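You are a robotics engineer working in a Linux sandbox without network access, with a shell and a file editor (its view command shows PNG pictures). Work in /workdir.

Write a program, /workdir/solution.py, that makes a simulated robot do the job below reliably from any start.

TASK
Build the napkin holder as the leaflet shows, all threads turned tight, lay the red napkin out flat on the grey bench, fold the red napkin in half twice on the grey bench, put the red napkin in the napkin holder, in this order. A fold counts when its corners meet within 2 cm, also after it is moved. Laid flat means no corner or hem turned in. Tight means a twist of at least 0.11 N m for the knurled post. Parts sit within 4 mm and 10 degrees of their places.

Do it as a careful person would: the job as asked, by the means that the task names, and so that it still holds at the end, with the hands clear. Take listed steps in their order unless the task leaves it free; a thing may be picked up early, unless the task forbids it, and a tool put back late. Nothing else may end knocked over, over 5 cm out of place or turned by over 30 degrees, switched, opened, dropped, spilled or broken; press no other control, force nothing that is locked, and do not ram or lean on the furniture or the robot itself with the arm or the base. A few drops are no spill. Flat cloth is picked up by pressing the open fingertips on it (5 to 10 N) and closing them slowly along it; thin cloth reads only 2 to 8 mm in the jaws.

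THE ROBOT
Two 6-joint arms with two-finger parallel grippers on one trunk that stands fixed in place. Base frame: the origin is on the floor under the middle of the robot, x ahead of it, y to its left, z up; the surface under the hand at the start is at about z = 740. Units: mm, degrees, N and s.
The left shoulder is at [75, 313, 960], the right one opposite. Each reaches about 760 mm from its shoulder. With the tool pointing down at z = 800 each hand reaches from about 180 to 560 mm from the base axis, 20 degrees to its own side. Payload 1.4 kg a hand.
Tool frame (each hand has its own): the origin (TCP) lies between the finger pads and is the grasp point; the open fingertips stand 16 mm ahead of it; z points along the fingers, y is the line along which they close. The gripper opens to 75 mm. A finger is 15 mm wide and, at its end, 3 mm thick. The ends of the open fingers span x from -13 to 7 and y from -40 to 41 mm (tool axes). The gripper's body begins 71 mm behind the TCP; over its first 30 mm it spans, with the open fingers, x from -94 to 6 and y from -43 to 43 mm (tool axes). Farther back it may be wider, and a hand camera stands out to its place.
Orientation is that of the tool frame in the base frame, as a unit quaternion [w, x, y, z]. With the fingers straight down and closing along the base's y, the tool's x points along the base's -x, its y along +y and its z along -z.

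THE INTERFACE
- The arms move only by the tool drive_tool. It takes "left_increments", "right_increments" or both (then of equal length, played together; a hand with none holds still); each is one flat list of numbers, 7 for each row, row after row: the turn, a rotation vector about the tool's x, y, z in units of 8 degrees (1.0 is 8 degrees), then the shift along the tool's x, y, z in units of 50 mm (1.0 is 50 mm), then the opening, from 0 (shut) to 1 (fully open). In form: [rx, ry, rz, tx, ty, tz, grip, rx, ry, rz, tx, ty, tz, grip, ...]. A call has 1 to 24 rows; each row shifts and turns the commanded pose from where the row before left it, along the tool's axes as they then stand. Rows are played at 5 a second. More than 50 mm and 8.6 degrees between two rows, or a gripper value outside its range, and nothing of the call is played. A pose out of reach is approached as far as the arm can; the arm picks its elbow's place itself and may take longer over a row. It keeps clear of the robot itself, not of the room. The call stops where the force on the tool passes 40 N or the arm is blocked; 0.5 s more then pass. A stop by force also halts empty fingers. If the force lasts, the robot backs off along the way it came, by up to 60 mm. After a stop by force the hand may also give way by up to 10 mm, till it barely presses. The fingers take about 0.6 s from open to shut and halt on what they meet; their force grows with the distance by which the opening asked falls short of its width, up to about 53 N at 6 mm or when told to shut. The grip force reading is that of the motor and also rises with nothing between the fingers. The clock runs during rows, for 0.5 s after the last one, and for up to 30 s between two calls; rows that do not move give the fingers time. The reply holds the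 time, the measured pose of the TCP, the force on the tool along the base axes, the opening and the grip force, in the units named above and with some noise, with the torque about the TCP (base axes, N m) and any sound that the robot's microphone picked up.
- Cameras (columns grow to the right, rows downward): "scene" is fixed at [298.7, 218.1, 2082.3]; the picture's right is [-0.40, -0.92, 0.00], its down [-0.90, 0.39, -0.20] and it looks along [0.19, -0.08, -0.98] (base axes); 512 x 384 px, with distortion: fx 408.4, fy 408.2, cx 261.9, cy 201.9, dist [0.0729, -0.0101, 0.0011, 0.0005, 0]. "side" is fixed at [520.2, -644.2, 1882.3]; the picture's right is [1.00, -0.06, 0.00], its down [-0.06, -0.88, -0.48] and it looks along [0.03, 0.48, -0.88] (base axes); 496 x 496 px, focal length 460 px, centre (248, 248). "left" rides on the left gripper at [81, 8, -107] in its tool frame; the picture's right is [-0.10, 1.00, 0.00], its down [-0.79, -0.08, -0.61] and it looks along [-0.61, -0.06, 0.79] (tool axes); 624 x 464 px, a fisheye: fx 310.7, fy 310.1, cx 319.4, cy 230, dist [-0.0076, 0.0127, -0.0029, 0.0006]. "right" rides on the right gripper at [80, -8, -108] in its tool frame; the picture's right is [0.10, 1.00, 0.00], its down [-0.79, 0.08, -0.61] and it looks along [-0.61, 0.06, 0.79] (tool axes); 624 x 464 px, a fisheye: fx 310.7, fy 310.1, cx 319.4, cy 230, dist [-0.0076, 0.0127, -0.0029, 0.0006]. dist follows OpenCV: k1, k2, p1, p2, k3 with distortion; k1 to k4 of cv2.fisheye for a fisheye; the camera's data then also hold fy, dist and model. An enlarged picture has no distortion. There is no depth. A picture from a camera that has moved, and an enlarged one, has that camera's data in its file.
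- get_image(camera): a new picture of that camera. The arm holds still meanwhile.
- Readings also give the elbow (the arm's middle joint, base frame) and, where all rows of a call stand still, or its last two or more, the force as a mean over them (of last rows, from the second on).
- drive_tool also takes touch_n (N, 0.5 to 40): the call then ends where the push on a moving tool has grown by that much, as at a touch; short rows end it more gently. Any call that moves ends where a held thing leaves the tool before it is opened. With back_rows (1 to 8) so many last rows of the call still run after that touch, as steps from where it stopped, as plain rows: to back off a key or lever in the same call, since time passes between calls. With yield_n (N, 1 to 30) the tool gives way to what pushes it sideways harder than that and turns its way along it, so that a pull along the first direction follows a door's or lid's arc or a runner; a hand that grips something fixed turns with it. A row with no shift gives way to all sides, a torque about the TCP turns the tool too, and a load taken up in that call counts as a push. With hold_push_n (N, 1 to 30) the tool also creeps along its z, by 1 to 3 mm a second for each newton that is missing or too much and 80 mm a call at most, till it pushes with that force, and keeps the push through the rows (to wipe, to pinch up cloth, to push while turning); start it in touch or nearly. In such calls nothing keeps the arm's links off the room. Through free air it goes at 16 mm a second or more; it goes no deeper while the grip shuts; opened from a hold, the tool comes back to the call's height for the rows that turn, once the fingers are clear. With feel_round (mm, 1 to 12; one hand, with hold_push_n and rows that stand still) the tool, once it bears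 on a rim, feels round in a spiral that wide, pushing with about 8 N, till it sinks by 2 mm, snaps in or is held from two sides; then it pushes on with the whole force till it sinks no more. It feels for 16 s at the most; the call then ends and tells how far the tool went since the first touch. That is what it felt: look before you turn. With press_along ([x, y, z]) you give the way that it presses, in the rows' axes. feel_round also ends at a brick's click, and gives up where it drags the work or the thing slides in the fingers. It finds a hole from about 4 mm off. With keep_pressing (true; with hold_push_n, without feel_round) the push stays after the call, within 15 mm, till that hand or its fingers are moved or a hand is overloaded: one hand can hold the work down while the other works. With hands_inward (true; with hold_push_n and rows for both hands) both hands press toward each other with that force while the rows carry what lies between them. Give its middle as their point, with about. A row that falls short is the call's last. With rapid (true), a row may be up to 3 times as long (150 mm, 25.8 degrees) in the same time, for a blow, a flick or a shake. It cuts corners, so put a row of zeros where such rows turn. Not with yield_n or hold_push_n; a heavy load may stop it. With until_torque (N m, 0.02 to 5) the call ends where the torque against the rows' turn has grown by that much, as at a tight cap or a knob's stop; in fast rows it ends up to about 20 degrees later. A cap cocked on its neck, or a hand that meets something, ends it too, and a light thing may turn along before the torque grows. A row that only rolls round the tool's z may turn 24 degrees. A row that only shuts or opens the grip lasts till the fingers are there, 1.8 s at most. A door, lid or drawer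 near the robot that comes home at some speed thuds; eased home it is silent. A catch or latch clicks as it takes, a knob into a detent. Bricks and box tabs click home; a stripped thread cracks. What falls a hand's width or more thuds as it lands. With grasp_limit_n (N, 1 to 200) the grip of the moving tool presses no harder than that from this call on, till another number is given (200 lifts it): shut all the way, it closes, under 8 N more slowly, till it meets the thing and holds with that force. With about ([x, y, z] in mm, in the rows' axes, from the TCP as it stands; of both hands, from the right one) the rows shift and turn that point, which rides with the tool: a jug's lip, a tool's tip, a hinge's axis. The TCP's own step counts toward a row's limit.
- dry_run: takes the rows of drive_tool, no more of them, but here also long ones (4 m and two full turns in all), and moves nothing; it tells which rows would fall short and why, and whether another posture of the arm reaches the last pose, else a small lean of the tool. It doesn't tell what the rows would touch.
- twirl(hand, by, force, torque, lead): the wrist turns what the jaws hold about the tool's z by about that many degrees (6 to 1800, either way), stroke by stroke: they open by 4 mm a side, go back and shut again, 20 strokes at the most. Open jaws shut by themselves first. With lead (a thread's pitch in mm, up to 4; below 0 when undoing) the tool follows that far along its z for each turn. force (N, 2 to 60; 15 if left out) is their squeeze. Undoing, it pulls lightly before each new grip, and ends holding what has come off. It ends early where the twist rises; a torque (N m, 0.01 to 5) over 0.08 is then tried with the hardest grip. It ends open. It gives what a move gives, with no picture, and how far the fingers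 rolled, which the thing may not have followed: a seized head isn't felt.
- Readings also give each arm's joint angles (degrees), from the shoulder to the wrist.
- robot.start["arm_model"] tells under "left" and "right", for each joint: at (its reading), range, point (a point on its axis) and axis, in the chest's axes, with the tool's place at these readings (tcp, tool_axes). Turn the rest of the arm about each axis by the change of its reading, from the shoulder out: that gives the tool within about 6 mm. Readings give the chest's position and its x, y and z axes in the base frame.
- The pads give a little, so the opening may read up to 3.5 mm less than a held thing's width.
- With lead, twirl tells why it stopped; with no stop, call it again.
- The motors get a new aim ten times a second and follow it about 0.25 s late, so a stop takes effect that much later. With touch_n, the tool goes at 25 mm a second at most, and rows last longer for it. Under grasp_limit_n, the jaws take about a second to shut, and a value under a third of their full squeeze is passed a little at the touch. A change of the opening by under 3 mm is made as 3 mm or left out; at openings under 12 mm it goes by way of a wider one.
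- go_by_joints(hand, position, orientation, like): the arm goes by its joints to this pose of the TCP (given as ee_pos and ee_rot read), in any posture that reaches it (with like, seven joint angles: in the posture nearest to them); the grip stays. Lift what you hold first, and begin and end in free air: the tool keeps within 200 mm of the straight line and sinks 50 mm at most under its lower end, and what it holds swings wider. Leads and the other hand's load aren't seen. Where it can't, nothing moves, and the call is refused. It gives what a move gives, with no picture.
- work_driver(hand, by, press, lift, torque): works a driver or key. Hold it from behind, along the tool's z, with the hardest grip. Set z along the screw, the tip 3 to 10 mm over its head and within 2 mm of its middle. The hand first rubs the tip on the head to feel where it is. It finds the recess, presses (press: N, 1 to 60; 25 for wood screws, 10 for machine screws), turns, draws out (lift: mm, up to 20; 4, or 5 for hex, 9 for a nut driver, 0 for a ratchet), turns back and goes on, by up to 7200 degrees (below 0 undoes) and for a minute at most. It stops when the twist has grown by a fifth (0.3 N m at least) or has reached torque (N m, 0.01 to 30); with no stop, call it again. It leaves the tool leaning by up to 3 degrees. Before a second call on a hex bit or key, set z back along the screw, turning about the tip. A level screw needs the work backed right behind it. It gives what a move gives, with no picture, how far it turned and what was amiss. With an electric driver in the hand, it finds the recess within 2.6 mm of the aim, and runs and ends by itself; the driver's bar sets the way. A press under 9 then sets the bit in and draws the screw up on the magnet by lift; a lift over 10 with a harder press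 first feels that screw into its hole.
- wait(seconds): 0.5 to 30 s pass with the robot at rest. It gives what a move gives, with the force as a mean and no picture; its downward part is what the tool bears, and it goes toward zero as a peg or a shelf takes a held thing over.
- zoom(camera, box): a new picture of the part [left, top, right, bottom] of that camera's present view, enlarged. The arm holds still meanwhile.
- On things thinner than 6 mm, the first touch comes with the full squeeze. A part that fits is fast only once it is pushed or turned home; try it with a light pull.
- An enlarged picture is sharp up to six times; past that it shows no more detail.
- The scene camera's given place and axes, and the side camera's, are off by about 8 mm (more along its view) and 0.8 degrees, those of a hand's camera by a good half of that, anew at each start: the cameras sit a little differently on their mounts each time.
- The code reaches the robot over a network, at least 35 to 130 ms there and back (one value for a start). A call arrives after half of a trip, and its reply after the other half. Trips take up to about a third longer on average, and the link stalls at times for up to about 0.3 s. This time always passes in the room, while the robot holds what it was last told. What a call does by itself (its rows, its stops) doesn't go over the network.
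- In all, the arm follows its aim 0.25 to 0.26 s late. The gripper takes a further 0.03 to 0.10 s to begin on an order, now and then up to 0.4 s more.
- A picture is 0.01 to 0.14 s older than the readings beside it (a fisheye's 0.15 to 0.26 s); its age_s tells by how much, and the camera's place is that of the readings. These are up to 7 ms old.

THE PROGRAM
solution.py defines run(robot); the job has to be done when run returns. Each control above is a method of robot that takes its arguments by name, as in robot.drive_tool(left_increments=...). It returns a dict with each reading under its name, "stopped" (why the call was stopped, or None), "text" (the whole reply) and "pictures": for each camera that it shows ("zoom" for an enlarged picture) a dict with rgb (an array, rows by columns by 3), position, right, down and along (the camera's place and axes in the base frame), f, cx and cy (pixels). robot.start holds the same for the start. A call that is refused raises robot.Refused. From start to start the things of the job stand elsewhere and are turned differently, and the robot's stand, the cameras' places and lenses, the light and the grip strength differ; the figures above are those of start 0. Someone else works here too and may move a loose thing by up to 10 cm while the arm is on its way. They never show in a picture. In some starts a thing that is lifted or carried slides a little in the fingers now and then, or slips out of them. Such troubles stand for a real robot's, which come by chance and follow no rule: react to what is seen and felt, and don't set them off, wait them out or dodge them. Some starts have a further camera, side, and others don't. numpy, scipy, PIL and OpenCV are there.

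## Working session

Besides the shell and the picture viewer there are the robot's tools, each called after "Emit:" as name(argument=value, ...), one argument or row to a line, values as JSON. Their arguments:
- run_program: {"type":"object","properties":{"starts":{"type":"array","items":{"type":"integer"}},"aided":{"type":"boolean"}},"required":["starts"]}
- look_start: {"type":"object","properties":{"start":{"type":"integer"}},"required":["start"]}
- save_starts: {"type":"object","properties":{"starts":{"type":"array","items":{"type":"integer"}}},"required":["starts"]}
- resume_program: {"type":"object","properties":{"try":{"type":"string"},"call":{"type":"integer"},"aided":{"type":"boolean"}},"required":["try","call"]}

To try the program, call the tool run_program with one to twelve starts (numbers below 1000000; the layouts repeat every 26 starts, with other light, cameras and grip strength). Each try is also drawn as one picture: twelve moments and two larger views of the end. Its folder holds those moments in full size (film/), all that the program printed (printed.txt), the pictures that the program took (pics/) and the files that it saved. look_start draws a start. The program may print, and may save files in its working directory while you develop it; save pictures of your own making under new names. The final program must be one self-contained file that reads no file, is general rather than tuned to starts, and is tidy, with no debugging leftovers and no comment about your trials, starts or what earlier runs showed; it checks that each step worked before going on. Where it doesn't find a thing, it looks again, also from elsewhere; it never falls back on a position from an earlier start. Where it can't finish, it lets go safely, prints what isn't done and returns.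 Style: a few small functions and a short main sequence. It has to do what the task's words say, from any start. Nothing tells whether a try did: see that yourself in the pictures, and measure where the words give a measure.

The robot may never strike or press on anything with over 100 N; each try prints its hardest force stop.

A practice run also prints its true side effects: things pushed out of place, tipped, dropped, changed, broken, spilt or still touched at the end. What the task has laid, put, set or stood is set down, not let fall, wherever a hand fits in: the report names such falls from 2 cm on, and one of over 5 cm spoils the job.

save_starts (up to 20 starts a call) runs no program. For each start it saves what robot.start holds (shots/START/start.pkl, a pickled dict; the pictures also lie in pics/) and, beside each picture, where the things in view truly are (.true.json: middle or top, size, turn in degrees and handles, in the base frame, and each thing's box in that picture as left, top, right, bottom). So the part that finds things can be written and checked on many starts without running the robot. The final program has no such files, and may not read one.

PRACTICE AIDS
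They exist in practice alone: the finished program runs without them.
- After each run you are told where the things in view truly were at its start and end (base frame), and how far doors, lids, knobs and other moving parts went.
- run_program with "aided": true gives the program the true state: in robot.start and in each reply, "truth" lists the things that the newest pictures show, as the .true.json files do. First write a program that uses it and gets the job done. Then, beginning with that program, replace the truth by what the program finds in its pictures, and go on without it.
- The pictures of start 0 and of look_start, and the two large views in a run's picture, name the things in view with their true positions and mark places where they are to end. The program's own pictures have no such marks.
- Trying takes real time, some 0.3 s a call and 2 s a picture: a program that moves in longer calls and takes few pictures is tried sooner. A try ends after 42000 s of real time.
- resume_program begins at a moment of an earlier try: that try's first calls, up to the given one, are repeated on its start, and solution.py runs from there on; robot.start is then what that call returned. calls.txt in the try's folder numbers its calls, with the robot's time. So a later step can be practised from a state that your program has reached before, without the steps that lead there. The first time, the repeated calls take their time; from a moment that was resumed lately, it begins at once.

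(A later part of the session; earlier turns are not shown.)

Emit:
run_program(
  starts=[4,2,13,0,20,24],
  aided=true,
)

```text
start 4: the program ran to its end; ended at 597 s after 464 calls; force stops 0; side effects: none; picture: runs/052_start4/film.png
truly, at the start (base frame, mm): napkin holder middle [493.0, -431.0, 752.0], turned -65.0 degrees; name plate middle [315.0, 323.0, 769.0], turned -82.0 degrees; wire rail middle [492.0, 382.0, 778.0], turned -82.0 degrees; knurled post middle [305.0, 249.0, 757.0], turned -168.0 degrees; wire rail middle [501.0, 313.0, 778.0], turned -82.0 degrees; knurled post middle [445.0, 208.0, 751.0], turned -136.0 degrees; red napkin middle [421.0, -10.0, 756.0], its own corners [[456.0, 13.0, 741.0], [494.0, -91.0, 741.0], [396.0, -113.0, 741.0], [346.0, 128.0, 741.0]], 27% lying open; grey bench top [598.0, -70.0, 740.0], turned -90.0 degrees; napkin holder top [493.0, -431.0, 752.0], turned -65.0 degrees; rail board middle [442.0, 340.0, 755.0], turned -82.0 degrees
truly, at the end (base frame, mm): napkin holder middle [374.0, -334.0, 752.0], turned -66.0 degrees; name plate middle [256.0, -387.0, 772.0], turned -66.0 degrees; wire rail middle [321.0, -215.0, 782.0], turned -66.0 degrees; knurled post middle [518.0, -335.0, 780.0], turned 3.0 degrees; wire rail middle [428.0, -452.0, 782.0], turned -66.0 degrees; knurled post middle [469.0, -226.0, 780.0], turned 81.0 degrees; red napkin middle [421.0, -10.0, 756.0], its own corners [[456.0, 13.0, 741.0], [494.0, -91.0, 741.0], [396.0, -113.0, 741.0], [346.0, 128.0, 741.0]], 27% lying open; grey bench top [598.0, -70.0, 740.0], turned -90.0 degrees; napkin holder top [374.0, -334.0, 752.0], turned -66.0 degrees; rail board middle [442.0, 340.0, 755.0],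 turned -82.0 degrees
built 464

start 2: the program ran to its end; ended at 591 s after 459 calls; force stops 0; side effects: none; picture: runs/052_start2/film.png
truly, at the start (base frame, mm): napkin holder middle [501.0, -301.0, 752.0], turned -152.0 degrees; name plate middle [334.0, 392.0, 769.0], turned -69.0 degrees; wire rail middle [491.0, 491.0, 778.0], turned -69.0 degrees; knurled post middle [388.0, 492.0, 757.0], turned -115.0 degrees; wire rail middle [517.0, 426.0, 778.0], turned -69.0 degrees; knurled post middle [673.0, 387.0, 751.0], turned 4.0 degrees; red napkin middle [492.0, 147.0, 760.0], its own corners [[519.0, 202.0, 741.0], [597.0, 111.0, 741.0], [521.0, 47.0, 741.0], [347.0, 227.0, 741.0]], 24% lying open; grey bench top [648.0, 80.0, 740.0], turned -90.0 degrees; napkin holder top [501.0, -301.0, 752.0], turned -152.0 degrees; rail board middle [453.0, 439.0, 755.0], turned -69.0 degrees
truly, at the end (base frame, mm): napkin holder middle [421.0, -307.0, 752.0], turned -154.0 degrees; name plate middle [365.0, -190.0, 772.0], turned 26.0 degrees; wire rail middle [538.0, -250.0, 781.0], turned 26.0 degrees; knurled post middle [424.0, -450.0, 780.0], turned 90.0 degrees; wire rail middle [304.0, -363.0, 782.0], turned -154.0 degrees; knurled post middle [532.0, -398.0, 780.0], turned 167.0 degrees; red napkin middle [492.0, 147.0, 760.0], its own corners [[519.0, 202.0, 741.0], [597.0, 111.0, 741.0], [521.0, 47.0, 741.0], [347.0, 227.0, 741.0]], 24% lying open; grey bench top [648.0, 80.0, 740.0], turned -90.0 degrees; napkin holder top [421.0, -307.0, 752.0], turned -154.0 degrees; rail board middle [453.0, 439.0, 755.0], turned -69.0 degrees
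built 459

start 13: the program ran to its end; ended at 749 s after 575 calls; force stops 0; side effects: none; picture: runs/052_start13/film.png
truly, at the start (base frame, mm): napkin holder middle [520.0, -267.0, 752.0], turned 100.0 degrees; name plate middle [360.0, 339.0, 769.0], turned -75.0 degrees; wire rail middle [527.0, 421.0, 778.0], turned -75.0 degrees; knurled post middle [559.0, 469.0, 758.0], turned 120.0 degrees; wire rail middle [545.0, 354.0, 778.0], turned -75.0 degrees; knurled post middle [415.0, 379.0, 760.0], turned 112.0 degrees; red napkin middle [511.0, 86.0, 758.0], its own corners [[548.0, 121.0, 741.0], [614.0, 32.0, 744.0], [482.0, 15.0, 741.0], [401.0, 209.0, 741.0]], 28% lying open; grey bench top [648.0, 30.0, 740.0], turned -90.0 degrees; napkin holder top [520.0, -267.0, 752.0], turned 100.0 degrees; rail board middle [483.0, 373.0, 755.0], turned -75.0 degrees
truly, at the end (base frame, mm): napkin holder middle [480.0, -297.0, 752.0], turned 114.0 degrees; name plate middle [599.0, -244.0, 772.0], turned -66.0 degrees; wire rail middle [532.0, -416.0, 782.0], turned -67.0 degrees; knurled post middle [337.0, -293.0, 780.0], turned -63.0 degrees; wire rail middle [428.0, -177.0, 782.0], turned -67.0 degrees; knurled post middle [385.0, -403.0, 780.0], turned 163.0 degrees; red napkin middle [511.0, 86.0, 758.0], its own corners [[548.0, 121.0, 741.0], [614.0, 32.0, 744.0], [482.0, 15.0, 741.0], [401.0, 209.0, 741.0]], 28% lying open; grey bench top [648.0, 30.0, 740.0], turned -90.0 degrees; napkin holder top [480.0, -297.0, 752.0], turned 114.0 degrees; rail board middle [482.0, 373.0, 755.0], turned -75.0 degrees
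built 575

start 0: the program ran to its end; ended at 659 s after 519 calls; force stops 0; side effects: none; picture: runs/052_start0/film.png
truly, at the start (base frame, mm): napkin holder middle [537.0, -248.0, 752.0], turned -5.0 degrees; name plate middle [352.0, 384.0, 769.0], turned -74.0 degrees; wire rail middle [519.0, 466.0, 778.0], turned -74.0 degrees; knurled post middle [588.0, 343.0, 751.0], turned -77.0 degrees; wire rail middle [538.0, 399.0, 778.0], turned -74.0 degrees; knurled post middle [347.0, 472.0, 757.0], turned 119.0 degrees; red napkin middle [464.0, 161.0, 760.0], its own corners [[499.0, 186.0, 740.0], [564.0, 106.0, 744.0], [428.0, 88.0, 741.0], [367.0, 278.0, 741.0]], 23% lying open; grey bench top [648.0, 80.0, 740.0], turned -90.0 degrees; napkin holder top [537.0, -248.0, 752.0], turned -5.0 degrees; rail board middle [476.0, 418.0, 755.0], turned -74.0 degrees
truly, at the end (base frame, mm): napkin holder middle [436.0, -291.0, 752.0], turned -7.0 degrees; name plate middle [419.0, -420.0, 772.0], turned 173.0 degrees; wire rail middle [307.0, -274.0, 782.0], turned 173.0 degrees; knurled post middle [512.0, -170.0, 780.0], turned 71.0 degrees; wire rail middle [565.0, -308.0, 782.0], turned 173.0 degrees; knurled post middle [393.0, -154.0, 780.0], turned 33.0 degrees; red napkin middle [457.0, 167.0, 758.0], its own corners [[499.0, 185.0, 741.0], [564.0, 107.0, 745.0], [407.0, 74.0, 741.0], [346.0, 297.0, 741.0]], 27% lying open; grey bench top [648.0, 80.0, 740.0], turned -90.0 degrees; napkin holder top [436.0, -291.0, 752.0], turned -7.0 degrees; rail board middle [475.0, 418.0, 755.0], turned -75.0 degrees
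built 519

start 20: the program ran to its end; ended at 959 s after 937 calls; force stops 1, the hardest at 48 N; side effects: nh post1 on the floor; picture: runs/052_start20/film.png
truly, at the start (base frame, mm): napkin holder middle [451.0, -466.0, 752.0], turned -122.0 degrees; name plate middle [275.0, 363.0, 769.0], turned -108.0 degrees; wire rail middle [460.0, 340.0, 778.0], turned -108.0 degrees; knurled post middle [276.0, 273.0, 757.0], turned -168.0 degrees; wire rail middle [438.0, 273.0, 778.0], turned -108.0 degrees; knurled post middle [346.0, 338.0, 760.0], turned -74.0 degrees; red napkin middle [431.0, -68.0, 760.0], its own corners [[463.0, -26.0, 740.0], [546.0, -103.0, 748.0], [434.0, -144.0, 741.0], [282.0, 14.0, 741.0]], 29% lying open; grey bench top [598.0, -70.0, 740.0], turned -90.0 degrees; napkin holder top [451.0, -466.0, 752.0], turned -122.0 degrees; rail board middle [397.0, 324.0, 755.0], turned -108.0 degrees
truly, at the end (base frame, mm): napkin holder middle [360.0, -392.0, 752.0], turned -96.0 degrees; name plate middle [368.0, 519.0, 742.0], turned -4.0 degrees; wire rail middle [375.0, 93.0, 743.0], turned 59.0 degrees; knurled post middle [495.0, -345.0, 780.0], turned 133.0 degrees; wire rail middle [413.0, 438.0, 779.0], turned -59.0 degrees; knurled post middle [370.0, 233.0, 11.0], turned -152.0 degrees; red napkin middle [437.0, -65.0, 756.0], its own corners [[479.0, -16.0, 741.0], [551.0, -104.0, 747.0], [434.0, -144.0, 741.0], [278.0, 15.0, 741.0]], 32% lying open; grey bench top [598.0, -70.0, 740.0], turned -90.0 degrees; napkin holder top [360.0, -392.0, 752.0], turned -96.0 degrees; leaflet middle [823.0, -390.0, 873.0], turned -93.0 degrees; teal t-shirt middle [832.0, 100.0, 781.0], its own corners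 (two of the hem, then the upper outer ends) [[788.0, -36.0, 742.0], [813.0, 100.0, 741.0], [909.0, 14.0, 743.0], [753.0, 30.0, 741.0]], the middle of its top edge [841.0, 239.0, 749.0], 13% lying open; rail board middle [347.0, 440.0, 757.0], turned -59.0 degrees
EXC Failed('I could not fit a post') ['run:2166', 'run:2259', 'build_holder:1827', 'persist:1818']

start 24: the program ran to its end; ended at 991 s after 891 calls; force stops 0; side effects: nh rail0 is still touched; picture: runs/052_start24/film.png
truly, at the start (base frame, mm): napkin holder middle [486.0, -257.0, 752.0], turned -97.0 degrees; name plate middle [358.0, 464.0, 769.0], turned -79.0 degrees; wire rail middle [531.0, 533.0, 778.0], turned -79.0 degrees; knurled post middle [359.0, 379.0, 757.0], turned -148.0 degrees; wire rail middle [544.0, 464.0, 778.0], turned -79.0 degrees; knurled post middle [506.0, 401.0, 755.0], turned 0.0 degrees; red napkin middle [453.0, 189.0, 762.0], its own corners [[496.0, 220.0, 740.0], [535.0, 120.0, 741.0], [419.0, 118.0, 746.0], [359.0, 324.0, 741.0]], 22% lying open; grey bench top [648.0, 80.0, 740.0], turned -90.0 degrees; napkin holder top [486.0, -257.0, 752.0], turned -97.0 degrees; rail board middle [483.0, 488.0, 755.0], turned -79.0 degrees
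truly, at the end (base frame, mm): napkin holder middle [397.0, -322.0, 752.0], turned -83.0 degrees; name plate middle [356.0, 463.0, 769.0], turned -79.0 degrees; wire rail middle [378.0, -169.0, 854.0], turned -64.0 degrees; knurled post middle [518.0, -247.0, 780.0], turned -91.0 degrees; wire rail middle [413.0, -451.0, 782.0], turned -83.0 degrees; knurled post middle [533.0, -366.0, 780.0], turned -141.0 degrees; red napkin middle [453.0, 189.0, 762.0], its own corners [[496.0, 220.0, 740.0], [535.0, 120.0, 741.0], [419.0, 118.0, 746.0], [359.0, 324.0, 741.0]], 22% lying open; grey bench top [648.0, 80.0, 740.0], turned -90.0 degrees; napkin holder top [397.0, -322.0, 752.0], turned -83.0 degrees; rail board middle [481.0, 487.0, 755.0], turned -79.0 degrees
EXC Failed('I could not fit a rail') ['run:2166', 'run:2259', 'build_holder:1827', 'persist:1818']
```

```bash
cd /workdir && for s in 20 24; do echo == $s; grep -v "^   t[0-9]" runs/052_start$s/log.txt | grep -v "^  File\|^    [a-z~]\|stroke\|^ *err" | cut -c1-150 | awk -v s=$s '(s==20 && NR<62) || (s==24 && NR>38 && NR<75)'; done; for s in 4 2 13 0; do grep -c Trying runs/052_start$s/log.txt;  grep Trying runs/052_start$s/log.txt; done
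```

```text
== 20
   drag [-131.  -81.   32.] [-159.7   58.1    0. ]
[checkpoint fit a post: call 38]
   pick left 2.1377633424737166 1899 29.6
   pick left 0.3952706698562345 757 23.6
   pick left -0.7204838669956803 779 29.6
   pick left 1.6239507432168097 1909 29.6
[checkpoint fit a post: call 59]
   meeting 25.765729630020786 20
Trying again: the right hand does not see the post.
[checkpoint fit a post: call 69]
   meeting 27.80522462645851 4
Trying again: the left hand is blocked.
[checkpoint fit a post: call 91]
   [93 heard] thud, thud, thud, thud
   meeting 31.156202409191188 14
   [114 stopped] stopped in row 3 (left hand): the force on the tool passed its limit at 48 N (the readings are from after the stop); the commanded po
Trying again: the left hand is blocked.
[checkpoint fit a post: call 114]
   [115 heard] thud
   meeting 35.29493941721147 4
Trying again: the post sits badly in the left hand.
[checkpoint fit a post: call 130]
   pick left 9.683070466769893 353 29.6
   pick left 9.958629346412126 353 29.6
[checkpoint fit a post: call 155]
   meeting 44.130377096856975 4
[checkpoint fit a post: call 174]
   push post (0, 0, 0) [-1.   0.7  3.8  0.1  0.1  0.3] [-2.3 -0.2  4.3] 5.3 err [ 0.8 -4.4  1.3] tilt 0/0
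   [248 stopped] stopped in row 7 (right hand): the torque grew by the amount asked; the commanded pose is now the measured one
   pick left 7.971730697570267 768 29.6
Trying again: a post is not where it was.
[checkpoint fit a post: call 263]
Trying again: a post is nowhere to be seen.
[checkpoint fit a post: call 330]
Trying again: a post is nowhere to be seen.
[checkpoint fit a post: call 397]
Trying again: a post is nowhere to be seen.
[checkpoint fit a post: call 464]
Trying again: a post is nowhere to be seen.
[checkpoint fit a post: call 532]
Trying again: a post is nowhere to be seen.
[checkpoint fit a post: call 599]
Trying again: a post is nowhere to be seen.
[checkpoint fit a post: call 666]
Trying again: a post is nowhere to be seen.
[checkpoint fit a post: call 735]
Trying again: a post is nowhere to be seen.
[checkpoint fit a post: call 803]
Trying again: a post is nowhere to be seen.
[checkpoint fit a post: call 870]
Trying again: a post is nowhere to be seen.
Traceback (most recent call last):
<run_path>.Failed: I could not fit a post

EXC Failed('I could not fit a post') ['run:2166', 'run:2259', 'build_holder:1827', 'persist:1818']
== 24
   press 44 [-17.3 -10.9 -42.4  -1.3   4.   -4.3] [ 2.2  0.6 24.4] 
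   press 50 [-16.3 -13.6 -43.5  -1.7   3.8  -4.4] [ 3.6 -0.4 30.5] 
   press 56 [-15.9 -15.9 -47.1  -2.    3.8  -4.5] [ 5.2 -0.5 34.4] 
Trying again: a rail does not snap in.
[checkpoint fit a rail: call 462]
   push rail (0, 0, 0) [-3.3 -2.6 -3.  -0.2  0.8 -0.5] [ 2.2  2.2 -0.4] -3.0 err [  1.2 -27.7 -13. ] tilt 1/60
   press 8 [ -7.1  -7.9 -17.9  -1.4   2.4  -1.3] [-1.8 -2.7 -1.1] 
   press 14 [-13.4 -12.  -32.3  -2.1   4.3  -2.6] [-0.9 -0.3  0. ] 
   press 20 [-19.6 -14.8 -40.   -2.3   5.7  -3.1] [-2.6 -3.   1.3] 
   press 26 [-19.9 -14.8 -41.   -2.5   5.8  -3.5] [2.3 1.3 6.5] 
   press 32 [-21.2 -14.5 -42.   -2.5   6.1  -3.4] [ 1.7  0.6 13.2] 
   press 38 [-21.2 -14.9 -42.7  -2.5   6.1  -3.6] [ 1.9  0.9 18.8] 
   press 44 [-21.  -16.6 -43.6  -2.8   6.1  -3.6] [ 4.   1.3 24.8] 
   press 50 [-20.7 -18.7 -44.7  -3.4   5.9  -3.7] [ 3.7  1.5 30. ] 
   press 56 [-20.8 -21.1 -48.   -3.7   6.   -3.9] [ 6.   2.2 34.3] 
Trying again: a rail does not snap in.
[checkpoint fit a rail: call 505]
   push rail (0, 0, 0) [-3.  -2.1 -0.5 -0.   0.6 -0.7] [-0.6 -0.9  0.3] -0.4 err [  0.6 -27.9 -13.2] tilt 1/59
   press 8 [ -6.8  -8.2 -17.5  -1.3   2.1  -1.6] [-1.   0.  -0.7] 
   press 14 [-13.8 -14.2 -34.2  -2.1   4.   -2.7] [-0.4 -0.6 -1.9] 
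   press 20 [-21.1 -16.7 -40.9  -2.6   5.8  -3.7] [0.4 0.4 1.7] 
   press 26 [-24.9 -18.4 -44.3  -3.2   6.4  -4. ] [-0.2 -0.1  7. ] 
   press 32 [-25.8 -17.9 -45.6  -3.    6.9  -4.1] [ 2.3  0.5 12.4] 
   press 38 [-26.7 -18.1 -46.2  -2.7   7.   -4.2] [ 3.   0.5 18.2] 
   press 44 [-26.5 -19.9 -47.   -3.3   6.7  -4.2] [ 4.   1.6 22.7] 
   press 50 [-26.3 -21.7 -48.   -3.6   6.8  -4.3] [ 4.9  1.6 28.4] 
   press 56 [-25.2 -24.2 -51.7  -4.2   6.6  -4.5] [ 4.6  1.8 33.9] 
Trying again: a rail does not snap in.
[checkpoint fit a rail: call 549]
   push rail (0, 0, 0) [-2.2 -0.5 -1.   0.3  0.7 -0.8] [-1.  -0.3  0.1] -1.0 err [  1.8 -28.7 -14.8] tilt 1/62
   press 8 [ -7.4  -6.3 -14.5  -0.7   2.4  -1.5] [-1.  -1.9 -1.6] 
   press 14 [-15.3 -12.5 -30.5  -1.9   4.5  -2.8] [-1.7 -0.5 -0.7] 
   press 20 [-21.3 -15.  -40.8  -2.1   6.2  -3.6] [1.4 0.6 2.8] 
   press 26 [-23.7 -15.8 -42.   -2.3   6.5  -3.5] [-0.2 -1.3  7.4] 
   press 32 [-24.7 -15.6 -42.7  -2.3   6.6  -3.7] [ 2.5  1.  13.2] 
   press 38 [-24.5 -15.7 -43.8  -2.2   6.7  -3.9] [ 2.5  1.7 19.9] 
0
0
3
Trying again: the fingers of the two hands are in each other's way.
Trying again: the fingers of the two hands are in each other's way.
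Trying again: the name plate sits badly in the left hand.
2
Trying again: a rail slipped out of the left hand.
Trying again: the name plate sits badly in the left hand.
```

```bash
cd /workdir && grep -v "^  File\|^    [a-z~]\|stroke" runs/052_start20/log.txt | cut -c1-130 | awk '/call 38\]/,/call 91\]/'; cd dev; python3 tail.py 052_start20 36 92 | cut -c1-210; cd ..; grep -v "^  File\|^    [a-z~]\|stroke" runs/052_start24/log.txt | cut -c1-130 | awk '/snap/{f=1} f' | head -40
```

```text
[checkpoint fit a post: call 38]
   pick left 2.1377633424737166 1899 29.6
   t4 post 0.94 a0
       err [-3.3 -0.5 -3. ] tilt 80/83
   pick left 0.3952706698562345 757 23.6
   t5 post 0.86 a0
       err [-0.3  2.6 -1.8] tilt 82/83
   pick left -0.7204838669956803 779 29.6
   t6 post 0.88 a0
       err [-1.   2.7 -1.6] tilt 81/83
   pick left 1.6239507432168097 1909 29.6
   t7 post 0.18 a2
   t8 post 0.23 a2
[checkpoint fit a post: call 59]
   meeting 25.765729630020786 20
   t9 post 0.09 a2
   t10 post 0.30 a7
   t11 post 0.18 a2
Trying again: the right hand does not see the post.
[checkpoint fit a post: call 69]
   t12 1.00
   t13 0.09
   t14 0.74
   t15 0.25
   t16 post 0.02 a2
   t17 post 0.05 a2
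   meeting 27.80522462645851 4
Trying again: the left hand is blocked.
[checkpoint fit a post: call 91]
56 {'l': 8} L [346.6, 345.3, 815.7] 3.6 53.8 [ 5.  3. -7.] R [181.9, -463.2, 977.8] 49.7 0.0 [-1.  0. -2.]  
60 {'l': 16} L [335.5, -37.0, 921.3] 3.6 54.1 [ 1. -1. -2.] R [181.9, -463.2, 977.9] 49.7 0.0 [-0.  0. -1.]  
61 {'l': 3} L [337.1, -38.0, 924.1] 3.6 53.5 [-1.  1. -3.] R [181.9, -463.2, 977.9] 49.7 0.1 [ 0.  0. -1.]  
65 {'r': 24} L [336.7, -37.7, 924.5] 3.8 54.4 [-1.  1. -2.] R [297.3, -93.5, 979.1] 56.9 0.0 [ 0. -4. -2.]  1.0]]
66 {'r': 2} L [336.0, -37.1, 925.8] 3.8 54.5 [ 5.  0. -3.] R [282.3, -79.0, 978.0] 56.9 0.8 [ 0. -3. -2.]  
67 {'r': 3} L [336.6, -36.4, 926.3] 3.8 54.2 [ 1.  2. -2.] R [280.9, -74.6, 978.5] 56.9 1.5 [ 0. -2. -2.]  
70 {'l': 16} L [180.2, 470.5, 953.8] 3.6 54.3 [ 3.  2. -1.] R [282.6, -63.9, 983.0] 56.7 0.1 [-1. -0. -2.]  1.0]]
71 {'l': 3} L [177.4, 468.4, 972.5] 3.6 53.9 [ 0. -0. -5.] R [282.6, -63.8, 983.1] 56.7 0.0 [-0. -1. -1.]  1.0]]
72 {'r': 24} L [177.6, 468.4, 972.7] 3.6 54.0 [ 0.  1. -4.] R [199.9, -450.1, 959.1] 56.7 0.1 [0. 1. 0.]  1.0]]
73 {'r': 2} L [177.7, 468.4, 972.7] 3.6 53.9 [-0. -0. -4.] R [188.4, -454.3, 962.2] 56.7 0.1 [ 1. -1. -1.]  1.0]]
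74 {'r': 3} L [177.6, 468.5, 972.7] 3.6 54.1 [-0. -0. -5.] R [180.8, -462.4, 978.0] 56.7 0.0 [ 3. -4.  0.]  1.0]]
78 {'l': 14} L [228.5, 124.5, 982.5] 3.6 54.2 [-1.  2. -5.] R [180.8, -463.1, 978.0] 56.7 0.0 [ 0. -0. -1.]  
79 {'r': 13} L [228.5, 124.5, 982.6] 3.6 54.1 [-2.  1. -4.] R [239.9, -137.0, 992.3] 56.7 0.0 [-0. -1. -1.]  
83 {'l': 14} L [177.4, 469.5, 975.4] 3.6 53.6 [ 5.  3. -1.] R [239.9, -137.0, 992.4] 56.7 0.0 [-1. -1. -0.]  1.0]]
84 {'r': 13} L [177.3, 469.4, 975.3] 3.6 54.5 [ 1.  1. -2.] R [180.5, -462.4, 981.5] 56.7 0.1 [-0. -0.  1.]  1.0]]
89 {'l': 17} L [355.6, 136.6, 884.0] 3.6 54.1 [ 2.  4. 14.] R [180.1, -462.7, 981.5] 56.7 0.0 [ 0. -0.  1.]  .0001, 1.0]]
90 {'l': 3} L [340.4, 125.2, 894.9] 4.1 53.9 [ 2.  5. 25.] R [180.1, -462.7, 981.5] 56.7 0.0 [ 1. -0.  1.]  .0001, 1.0]]
91 {'l': 3} L [336.8, 119.9, 894.8] 5.9 53.3 [ 5.  6. 32.] R [180.1, -462.7, 981.5] 56.7 0.0 [ 1. -1.  1.]  .0001, 1.0]]
   [359 heard] snap
   press 8 [-1.  -1.2  0.4 -0.2  0.3 -0.3] [1.1 0.1 7.3] snap
   pick left 7.539502315626189 88 20
   t34 rail 0.84 a0
       err [ 1.2  3.  -1.7] tilt 1/0
   pick left 7.412527364902605 88 20
   t35 rail 0.94 a0
       err [ 1.3  3.7 -1.5] tilt 4/2
[checkpoint fit a rail: call 380]
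   meeting 30.11861422201897 60
   t36 rail 0.93 a0
       err [ 2.5 -0.8  0.8] tilt 51/50
   t37 rail 0.97 a0
       err [ 0.1 -1.3  4. ] tilt 50/50
   t38 rail 0.98 a0
       err [-1.7 -1.   4.9] tilt 50/50
[checkpoint fit a rail: call 403]
   t39 rail 0.99 a0
       err [-1.7 -5.1  2.1] tilt 1/1
   t40 holder 1.00
   t41 seat [1. 1. 1.]
   t42 holder 1.00
   t43 seat [0.9 1.  1. ]
   push rail (0, 0, 0) [-0.2  0.2 12.8  0.1  0.  -0.2] [1.3 1.4 5.8] 14.8 err [-1.7 -5.9  1.4] tilt 0/1
   push rail [1.8 0.  0. ] [ 1.2 -1.1 12.7 -0.1  0.  -0. ] [0.7 1.1 6.3] 14.9 err [-2.7 -4.5  0.3] tilt 0/2
   push rail [0.9 1.6 0. ] [ 1.1 -0.4 13.3 -0.3 -0.1  0. ] [0.  0.3 6.5] 15.6 err [-2.9 -5.2  0.9] tilt 1/2
   push rail [-0.9  1.6  0. ] [-2.5  2.7  1.7  0.4  0.1 -0.2] [3.  1.7 1.2] 2.1 err [-2.5 -6.5  2.3] tilt 0/4
   press 8 [-1.   3.2 -0.3  0.6  0.  -0.2] [-0.5 -2.2  4.5] 
   press 14 [-0.4  3.4 -1.5  0.5 -0.3 -0.1] [-0.9 -1.6 10.2] 
   press 20 [ -3.3  -5.  -23.6  -0.7   1.3  -2.4] [-2.1 -3.9  5.8] 
   press 26 [-15.9  -9.9 -40.3  -1.    4.3  -3.8] [ 1.3 -1.   9. ] 
   press 32 [-16.4 -10.  -41.   -1.1   4.1  -4.1] [ 0.8 -2.3 13.5] 
   press 38 [-16.7 -10.5 -41.4  -1.1   4.1  -4.1] [ 3.  -0.9 19.8] 
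   press 44 [-17.3 -10.9 -42.4  -1.3   4.   -4.3] [ 2.2  0.6 24.4] 
   press 50 [-16.3 -13.6 -43.5  -1.7   3.8  -4.4] [ 3.6 -0.4 30.5] 
   press 56 [-15.9 -15.9 -47.1  -2.    3.8  -4.5] [ 5.2 -0.5 34.4] 
Trying again: a rail does not snap in.
[checkpoint fit a rail: call 462]
   t44 0.99
   t45 0.99
```

```bash
cd /workdir && cat dev/t.sh; ls runs/052_start24 | head -70 | tr '\n' ' '; sh dev/t.sh 2 620 052_start24 41-43; cd dev; python3 tail.py 052_start20 12 58 | cut -c1-130; python3 - <<'E'
from util import *
c=calls('052_start24')
for n in range(403,440):
    k,a,r=c[n]
    t=[(x['name'][:6],x['centre'],x['yaw'],x.get('tilt')) for x in r.get('truth',[]) if 'centre' in x and x['name'] in('wire rail','napkin holder') and x['centre'][1]<0 and x['centre'][1]>-400]
    if k!='drive_tool' or n>414: print(n,k,r.get('right_ee_pos'),r.get('right_grip_width'),t)
E
```

```text
#!/bin/bash
# t.sh RUN cols size first last | RUN:n ... : montage of trace pictures
python3 - "$@" <<'PY'
import sys,os; sys.path.insert(0,'/workdir/dev')
from util import *
import glob
cols,size=int(sys.argv[1]),int(sys.argv[2]); ims=[];lab=[]
for a in sys.argv[3:]:
    if '_start' in a: run=a; continue
    lo,_,hi=a.partition('-')
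    for n in range(int(lo),int(hi or lo)+1):
        p=f'/workdir/runs/{run}/t{n:03d}.jpg'
        if not os.path.exists(p): continue
        im=np.array(Image.open(p).convert('RGB')); k=size/max(im.shape[:2]); ims.append(cv2.resize(im,None,fx=k,fy=k,interpolation=cv2.INTER_AREA)); lab.append(run.split('start')[1])
mont(ims,'/workdir/a.png',cols,1,lab)
PY
calls.pkl calls.txt ck_156.pkl ck_174.pkl ck_312.pkl ck_334.pkl ck_37.pkl ck_380.pkl ck_403.pkl ck_462.pkl ck_505.pkl ck_51.pkl ck_549.pkl ck_592.pkl ck_636.pkl ck_680.pkl ck_71.pkl ck_724.pkl ck_766.pkl ck_809.pkl ck_849.pkl film film.png log.txt pics printed.txt solution.py t000.jpg t001.jpg t002.jpg t003.jpg t004.jpg t005.jpg t006.jpg t007.jpg t008.jpg t009.jpg t010.jpg t011.jpg t012.jpg t013.jpg t014.jpg t015.jpg t016.jpg t017.jpg t018.jpg t019.jpg t020.jpg t021.jpg t022.jpg t023.jpg t024.jpg t025.jpg t026.jpg t027.jpg t028.jpg t029.jpg t030.jpg t031.jpg t032.jpg t033.jpg t034.jpg t035.jpg t036.jpg t037.jpg t038.jpg t039.jpg t040.jpg t041.jpg t042.jpg 46 {'l': 4} L [345.3, 366.6, 831.2] 46.1 0.1 [-2. -1.  1.] R [181.8, -462.8, 977.6] 49.7 0.0 [-0.  0. -1.]  
49 {'l': 3} L [356.2, 360.6, 790.5] 30.1 0.1 [-7. -3.  1.] R [181.8, -462.9, 977.7] 49.7 0.1 [ 0.  0. -0.]  
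50 {'l': 3} L [354.6, 353.3, 776.1] 30.1 0.0 [1. 2. 8.] R [181.8, -462.9, 977.8] 49.7 0.0 [ 0. -0. -1.]  1.0]]
51 {'l': 1} L [355.7, 352.7, 775.3] 29.9 0.0 [ 5.  6. 12.] R [181.9, -462.9, 977.8] 49.7 0.0 [-1.  0. -1.]  1.0]]
52 {'l': 1} L [355.5, 352.3, 774.5] 30.1 0.1 [ 6.  9. 12.] R [181.8, -462.9, 977.8] 49.7 0.0 [ 1.  1. -1.]  1.0]]
53 {'l': 1} L [353.8, 352.9, 775.8] 29.9 0.0 [-6. -1.  7.] R [182.0, -463.0, 977.7] 49.7 0.0 [-0. -0. -1.]  1.0]]
54 {'l': 1} L [355.1, 352.7, 774.4] 29.9 0.0 [-1.  4. 12.] R [181.9, -463.1, 977.7] 49.7 0.1 [-0. -0. -0.]  1.0]]
55 {'l': 2} L [353.7, 354.2, 773.8] 16.6 53.9 [-2.  3. 13.] R [181.9, -463.1, 977.7] 49.7 0.0 [-0.  0. -1.]  .0002, 1.0]]
56 {'l': 8} L [346.6, 345.3, 815.7] 3.6 53.8 [ 5.  3. -7.] R [181.9, -463.2, 977.8] 49.7 0.0 [-1.  0. -2.]  
403 zoom None None [('napkin', [397.0, -322.0, 752.0], -83.0, 0)]
405 get_image None None [('napkin', [397.0, -322.0, 752.0], -83.0, 0), ('wire r', [386.0, -191.0, 840.0], -84.0, 1)]
406 zoom None None [('napkin', [397.0, -322.0, 752.0], -83.0, 0), ('wire r', [386.0, -191.0, 840.0], -84.0, 1)]
413 get_image None None [('napkin', [397.0, -322.0, 752.0], -83.0, 0), ('wire r', [382.0, -192.0, 812.0], -83.0, 1)]
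414 zoom None None [('napkin', [397.0, -322.0, 752.0], -83.0, 0), ('wire r', [382.0, -192.0, 812.0], -83.0, 1)]
415 drive_tool [386.9, -192.1, 826.0] 5.0 [('napkin', [397.0, -322.0, 752.0], -83.0, 0), ('wire r', [383.0, -192.0, 796.0], -83.0, 1)]
416 drive_tool [386.5, -191.6, 826.2] 5.0 [('napkin', [397.0, -322.0, 752.0], -83.0, 0), ('wire r', [383.0, -192.0, 796.0], -83.0, 1)]
417 drive_tool [384.6, -191.6, 827.5] 5.0 [('napkin', [397.0, -322.0, 752.0], -83.0, 0), ('wire r', [381.0, -193.0, 797.0], -83.0, 1)]
418 drive_tool [385.1, -192.1, 830.3] 5.0 [('napkin', [397.0, -322.0, 752.0], -83.0, 0), ('wire r', [381.0, -193.0, 800.0], -83.0, 1)]
419 get_image None None [('napkin', [397.0, -322.0, 752.0], -83.0, 0), ('wire r', [381.0, -193.0, 800.0], -83.0, 1)]
420 zoom None None [('napkin', [397.0, -322.0, 752.0], -83.0, 0), ('wire r', [381.0, -193.0, 800.0], -83.0, 1)]
421 drive_tool [391.4, -190.3, 824.3] 5.0 [('napkin', [397.0, -322.0, 752.0], -83.0, 0), ('wire r', [388.0, -190.0, 794.0], -83.0, 1)]
422 drive_tool [391.3, -190.4, 824.5] 5.0 [('napkin', [397.0, -322.0, 752.0], -83.0, 0), ('wire r', [388.0, -190.0, 794.0], -83.0, 1)]
423 drive_tool [391.2, -190.5, 824.8] 5.0 [('napkin', [397.0, -322.0, 752.0], -83.0, 0), ('wire r', [387.0, -190.0, 795.0], -84.0, 1)]
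424 drive_tool [389.7, -190.9, 824.9] 5.0 [('napkin', [397.0, -322.0, 752.0], -83.0, 0), ('wire r', [386.0, -191.0, 794.0], -84.0, 1)]
425 drive_tool [389.6, -191.0, 824.9] 5.0 [('napkin', [397.0, -322.0, 752.0], -83.0, 0), ('wire r', [386.0, -191.0, 795.0], -84.0, 1)]
426 drive_tool [389.8, -191.0, 825.3] 5.0 [('napkin', [397.0, -322.0, 752.0], -83.0, 0), ('wire r', [386.0, -191.0, 795.0], -84.0, 1)]
427 drive_tool [389.9, -190.5, 823.7] 5.0 [('napkin', [397.0, -322.0, 752.0], -83.0, 0), ('wire r', [386.0, -191.0, 794.0], -84.0, 1)]
428 drive_tool [387.9, -193.3, 826.4] 5.0 [('napkin', [397.0, -322.0, 752.0], -83.0, 0), ('wire r', [384.0, -193.0, 796.0], -84.0, 1)]
429 drive_tool [391.7, -192.3, 824.3] 5.0 [('napkin', [397.0, -322.0, 752.0], -83.0, 0), ('wire r', [388.0, -192.0, 795.0], -84.0, 2)]
430 drive_tool [391.6, -192.1, 824.6] 5.0 [('napkin', [397.0, -322.0, 752.0], -83.0, 0), ('wire r', [388.0, -192.0, 795.0], -84.0, 2)]
431 drive_tool [391.3, -190.7, 824.7] 5.0 [('napkin', [397.0, -322.0, 752.0], -83.0, 0), ('wire r', [388.0, -192.0, 795.0], -84.0, 2)]
432 drive_tool [390.7, -193.5, 824.9] 5.0 [('napkin', [397.0, -322.0, 752.0], -83.0, 0), ('wire r', [387.0, -193.0, 795.0], -84.0, 2)]
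433 drive_tool [390.2, -193.2, 824.9] 5.0 [('napkin', [397.0, -322.0, 752.0], -83.0, 0), ('wire r', [387.0, -193.0, 795.0], -84.0, 2)]
434 drive_tool [389.5, -193.2, 825.3] 5.0 [('napkin', [397.0, -322.0, 752.0], -83.0, 0), ('wire r', [386.0, -194.0, 795.0], -84.0, 2)]
435 drive_tool [389.0, -192.0, 823.6] 5.0 [('napkin', [397.0, -322.0, 752.0], -83.0, 0), ('wire r', [386.0, -194.0, 795.0], -84.0, 2)]
436 drive_tool [387.2, -194.4, 826.5] 5.0 [('napkin', [397.0, -322.0, 752.0], -83.0, 0), ('wire r', [383.0, -195.0, 796.0], -84.0, 2)]
437 drive_tool [394.8, -190.2, 821.7] 5.0 [('napkin', [397.0, -322.0, 752.0], -83.0, 0), ('wire r', [391.0, -190.0, 792.0], -84.0, 2)]
438 drive_tool [393.8, -190.3, 820.9] 5.0 [('napkin', [397.0, -322.0, 752.0], -83.0, 0), ('wire r', [391.0, -190.0, 790.0], -84.0, 2)]
439 drive_tool [392.4, -191.0, 824.8] 5.0 [('napkin', [397.0, -322.0, 752.0], -83.0, 0), ('wire r', [389.0, -191.0, 794.0], -84.0, 2)]
```

View /workdir/a.png

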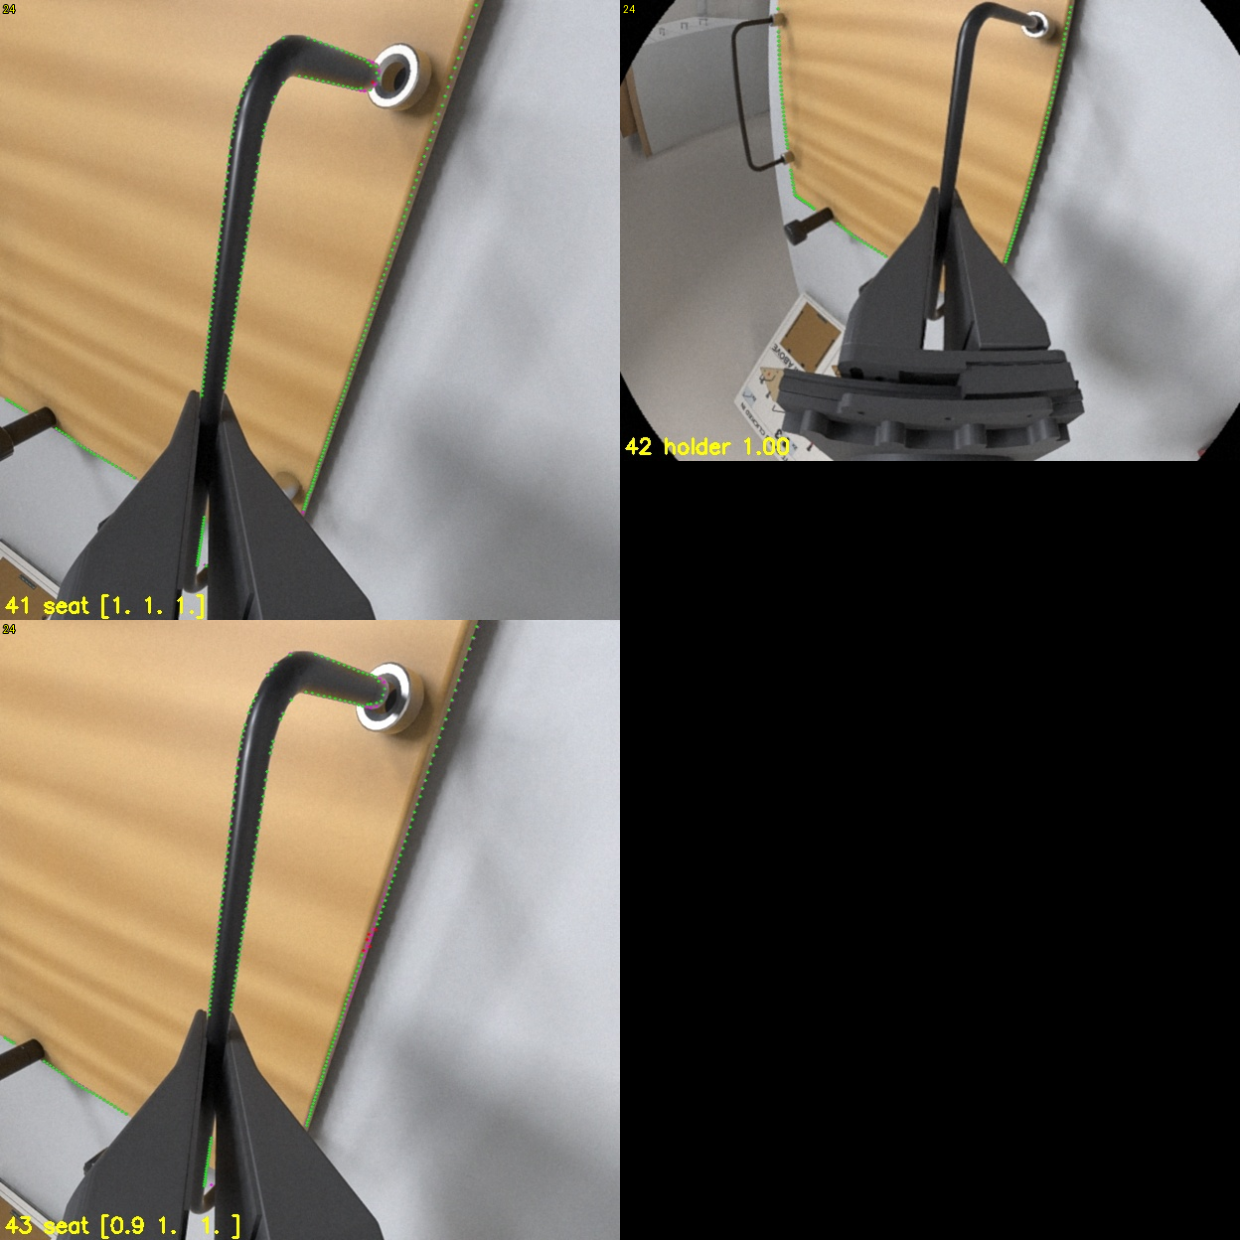

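```bash
cd /workdir && cat > dev/seats.py <<'E'
"""replay seat sightings offline: seats.py KIND RUN..."""
from util import *
import lib, glob, io, contextlib
class Fake:
    def __init__(s,c): s.c=c; s.n=0; s.truth=[]
    def get_image(s,**k): s.n+=1; return s.c[s.n-1][2]
    zoom=get_image
ims=[];lab=[]
def tr(sights,name):
    if isinstance(sights,list): tr.last=(sights,name)
lib.trace=tr
want=sys.argv[1]; errs=[]
for run in sys.argv[2:]:
    c=calls(run); cks=sorted(int(f.split('ck_')[1][:-4]) for f in glob.glob(f'/workdir/runs/{run}/ck_*'))
    for n0,n1 in zip(cks,cks[1:]+[len(c)]):
        room=ck(run,n0); hand=room.rig.right; part=hand.part
        if part is None or part.kind.name.split()[-1]!=want: continue
        room.rig.robot=Fake(c); pics=[n for n in range(n0+1,n1-1) if c[n][0]=='get_image' and c[n][1]['camera']=='right' and c[n+1][0]=='zoom']
        name={'post':'knurled post','rail':'wire rail'}.get(want,'name plate')
        for k,n in enumerate(pics[:3]):
            r=next(c[m][2] for m in range(n,0,-1) if 'left_ee_pos' in c[m][2]); room.rig.update(r); room.rig.robot.n=n
            if k==0:
                lib.truth_of=lambda *a:''
                with contextlib.redirect_stdout(io.StringIO()):
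                    view=hand.picture()
                    if measure(room,part,view,(2,.5,2),(3,5,3),hand.pose): hand.grasp=inv(hand.pose)@part.pose
                continue
            T=c[n+1][2]['truth']+c[n][2]['truth']; H=[t for t in T if t['name']=='napkin holder' and 'centre' in t]; P=[t for t in T if t['name']==name and 'centre' in t]
            if not H or not P: continue
            P=min(P,key=lambda t:norm(t['centre']-part.middle))
            if norm(P['centre']-part.middle)>15 or P.get('tilt',0)>15: continue
            try: holder,seen=sight_seat(room,part)
            except Failed as e: print(run,n,e); continue
            Ht=flat_pose(*H[0]['centre'][:2],heading(holder[:3,0])+((H[0]['yaw']-heading(holder[:3,0])+45)%90-45))
            e=carry(inv(holder),part.middle)-carry(inv(Ht),P['centre']); errs.append(e)
            print(run[-7:],n,seen,e.round(1),'yaw %.1f'%wrap(heading(holder[:3,0])-heading(Ht[:3,0])),tr.last[1])
            ims.append(cv2.resize(draw(tr.last[0]),(400,400))); lab.append(f'{run[9:]} {n}')
errs=np.array(errs); print('sd',errs.std(0),'mean',errs.mean(0))
mont(ims[:20],'/workdir/a.png',4,1,lab[:20])
E
cd dev && python3 seats.py rail 052_start{24,4,2,13,0} 2>&1 | tail -30
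```

```text
start24 343 True [-0.6  0.1  1.4] yaw 0.5 seat [0.9  1.   0.98]
start24 350 True [-0.8 -1.5  2. ] yaw 0.5 seat [0.86 1.   0.99]
start24 413 True [-0.5  0.   1. ] yaw 0.4 seat [1.   1.   0.99]
start24 419 True [-0.1 -4.8  0.8] yaw -0.6 seat [0.93 0.96 0.99]
_start4 310 True [ 1.4 -2.2 -0.2] yaw 0.5 seat [0.84 1.   0.96]
_start4 315 True [ 1.4 -2.7 -0.9] yaw 0.5 seat [0.86 1.   0.98]
_start4 369 True [-0.4  0.  -1.9] yaw 0.5 seat [0.88 1.   0.93]
_start4 375 True [ 2.1 -0.1 -2. ] yaw 0.5 seat [0.87 1.   0.95]
_start2 315 True [ 0.8 -1.2 -1.8] yaw 1.2 seat [0.86 1.   0.91]
_start2 318 True [ 0.4 -1.4 -2.5] yaw 0.9 seat [0.86 0.95 0.95]
_start2 373 True [-3.   2.8 -3.4] yaw 0.7 seat [1.   1.   0.98]
_start2 380 True [-3.2  3.1 -4.7] yaw 0.8 seat [0.98 1.   0.97]
start13 340 True [-1.4 -0.  -2.8] yaw 0.9 seat [0.99 1.   1.  ]
start13 348 True [-1.2  0.3 -1.7] yaw 0.6 seat [0.97 1.   0.99]
start13 397 True [-1.2  0.1 -0.2] yaw 1.0 seat [0.93 1.   1.  ]
start13 404 True [-0.4  3.8  2.8] yaw 1.1 seat [0.81 1.   1.  ]
_start0 332 True [ 0.6  0.6 -6. ] yaw 0.7 seat [0.85 0.96 0.9 ]
_start0 338 True [ 1.4  0.1 -6.2] yaw 0.6 seat [0.79 0.97 0.9 ]
_start0 388 True [ 0.4  2.4 -1.4] yaw 0.4 seat [1.   1.   0.96]
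_start0 395 True [ 0.9  2.7 -2.5] yaw 0.4 seat [1.   1.   0.95]
sd [1.37 2.07 2.4 ] mean [-0.16  0.1  -1.51]
```

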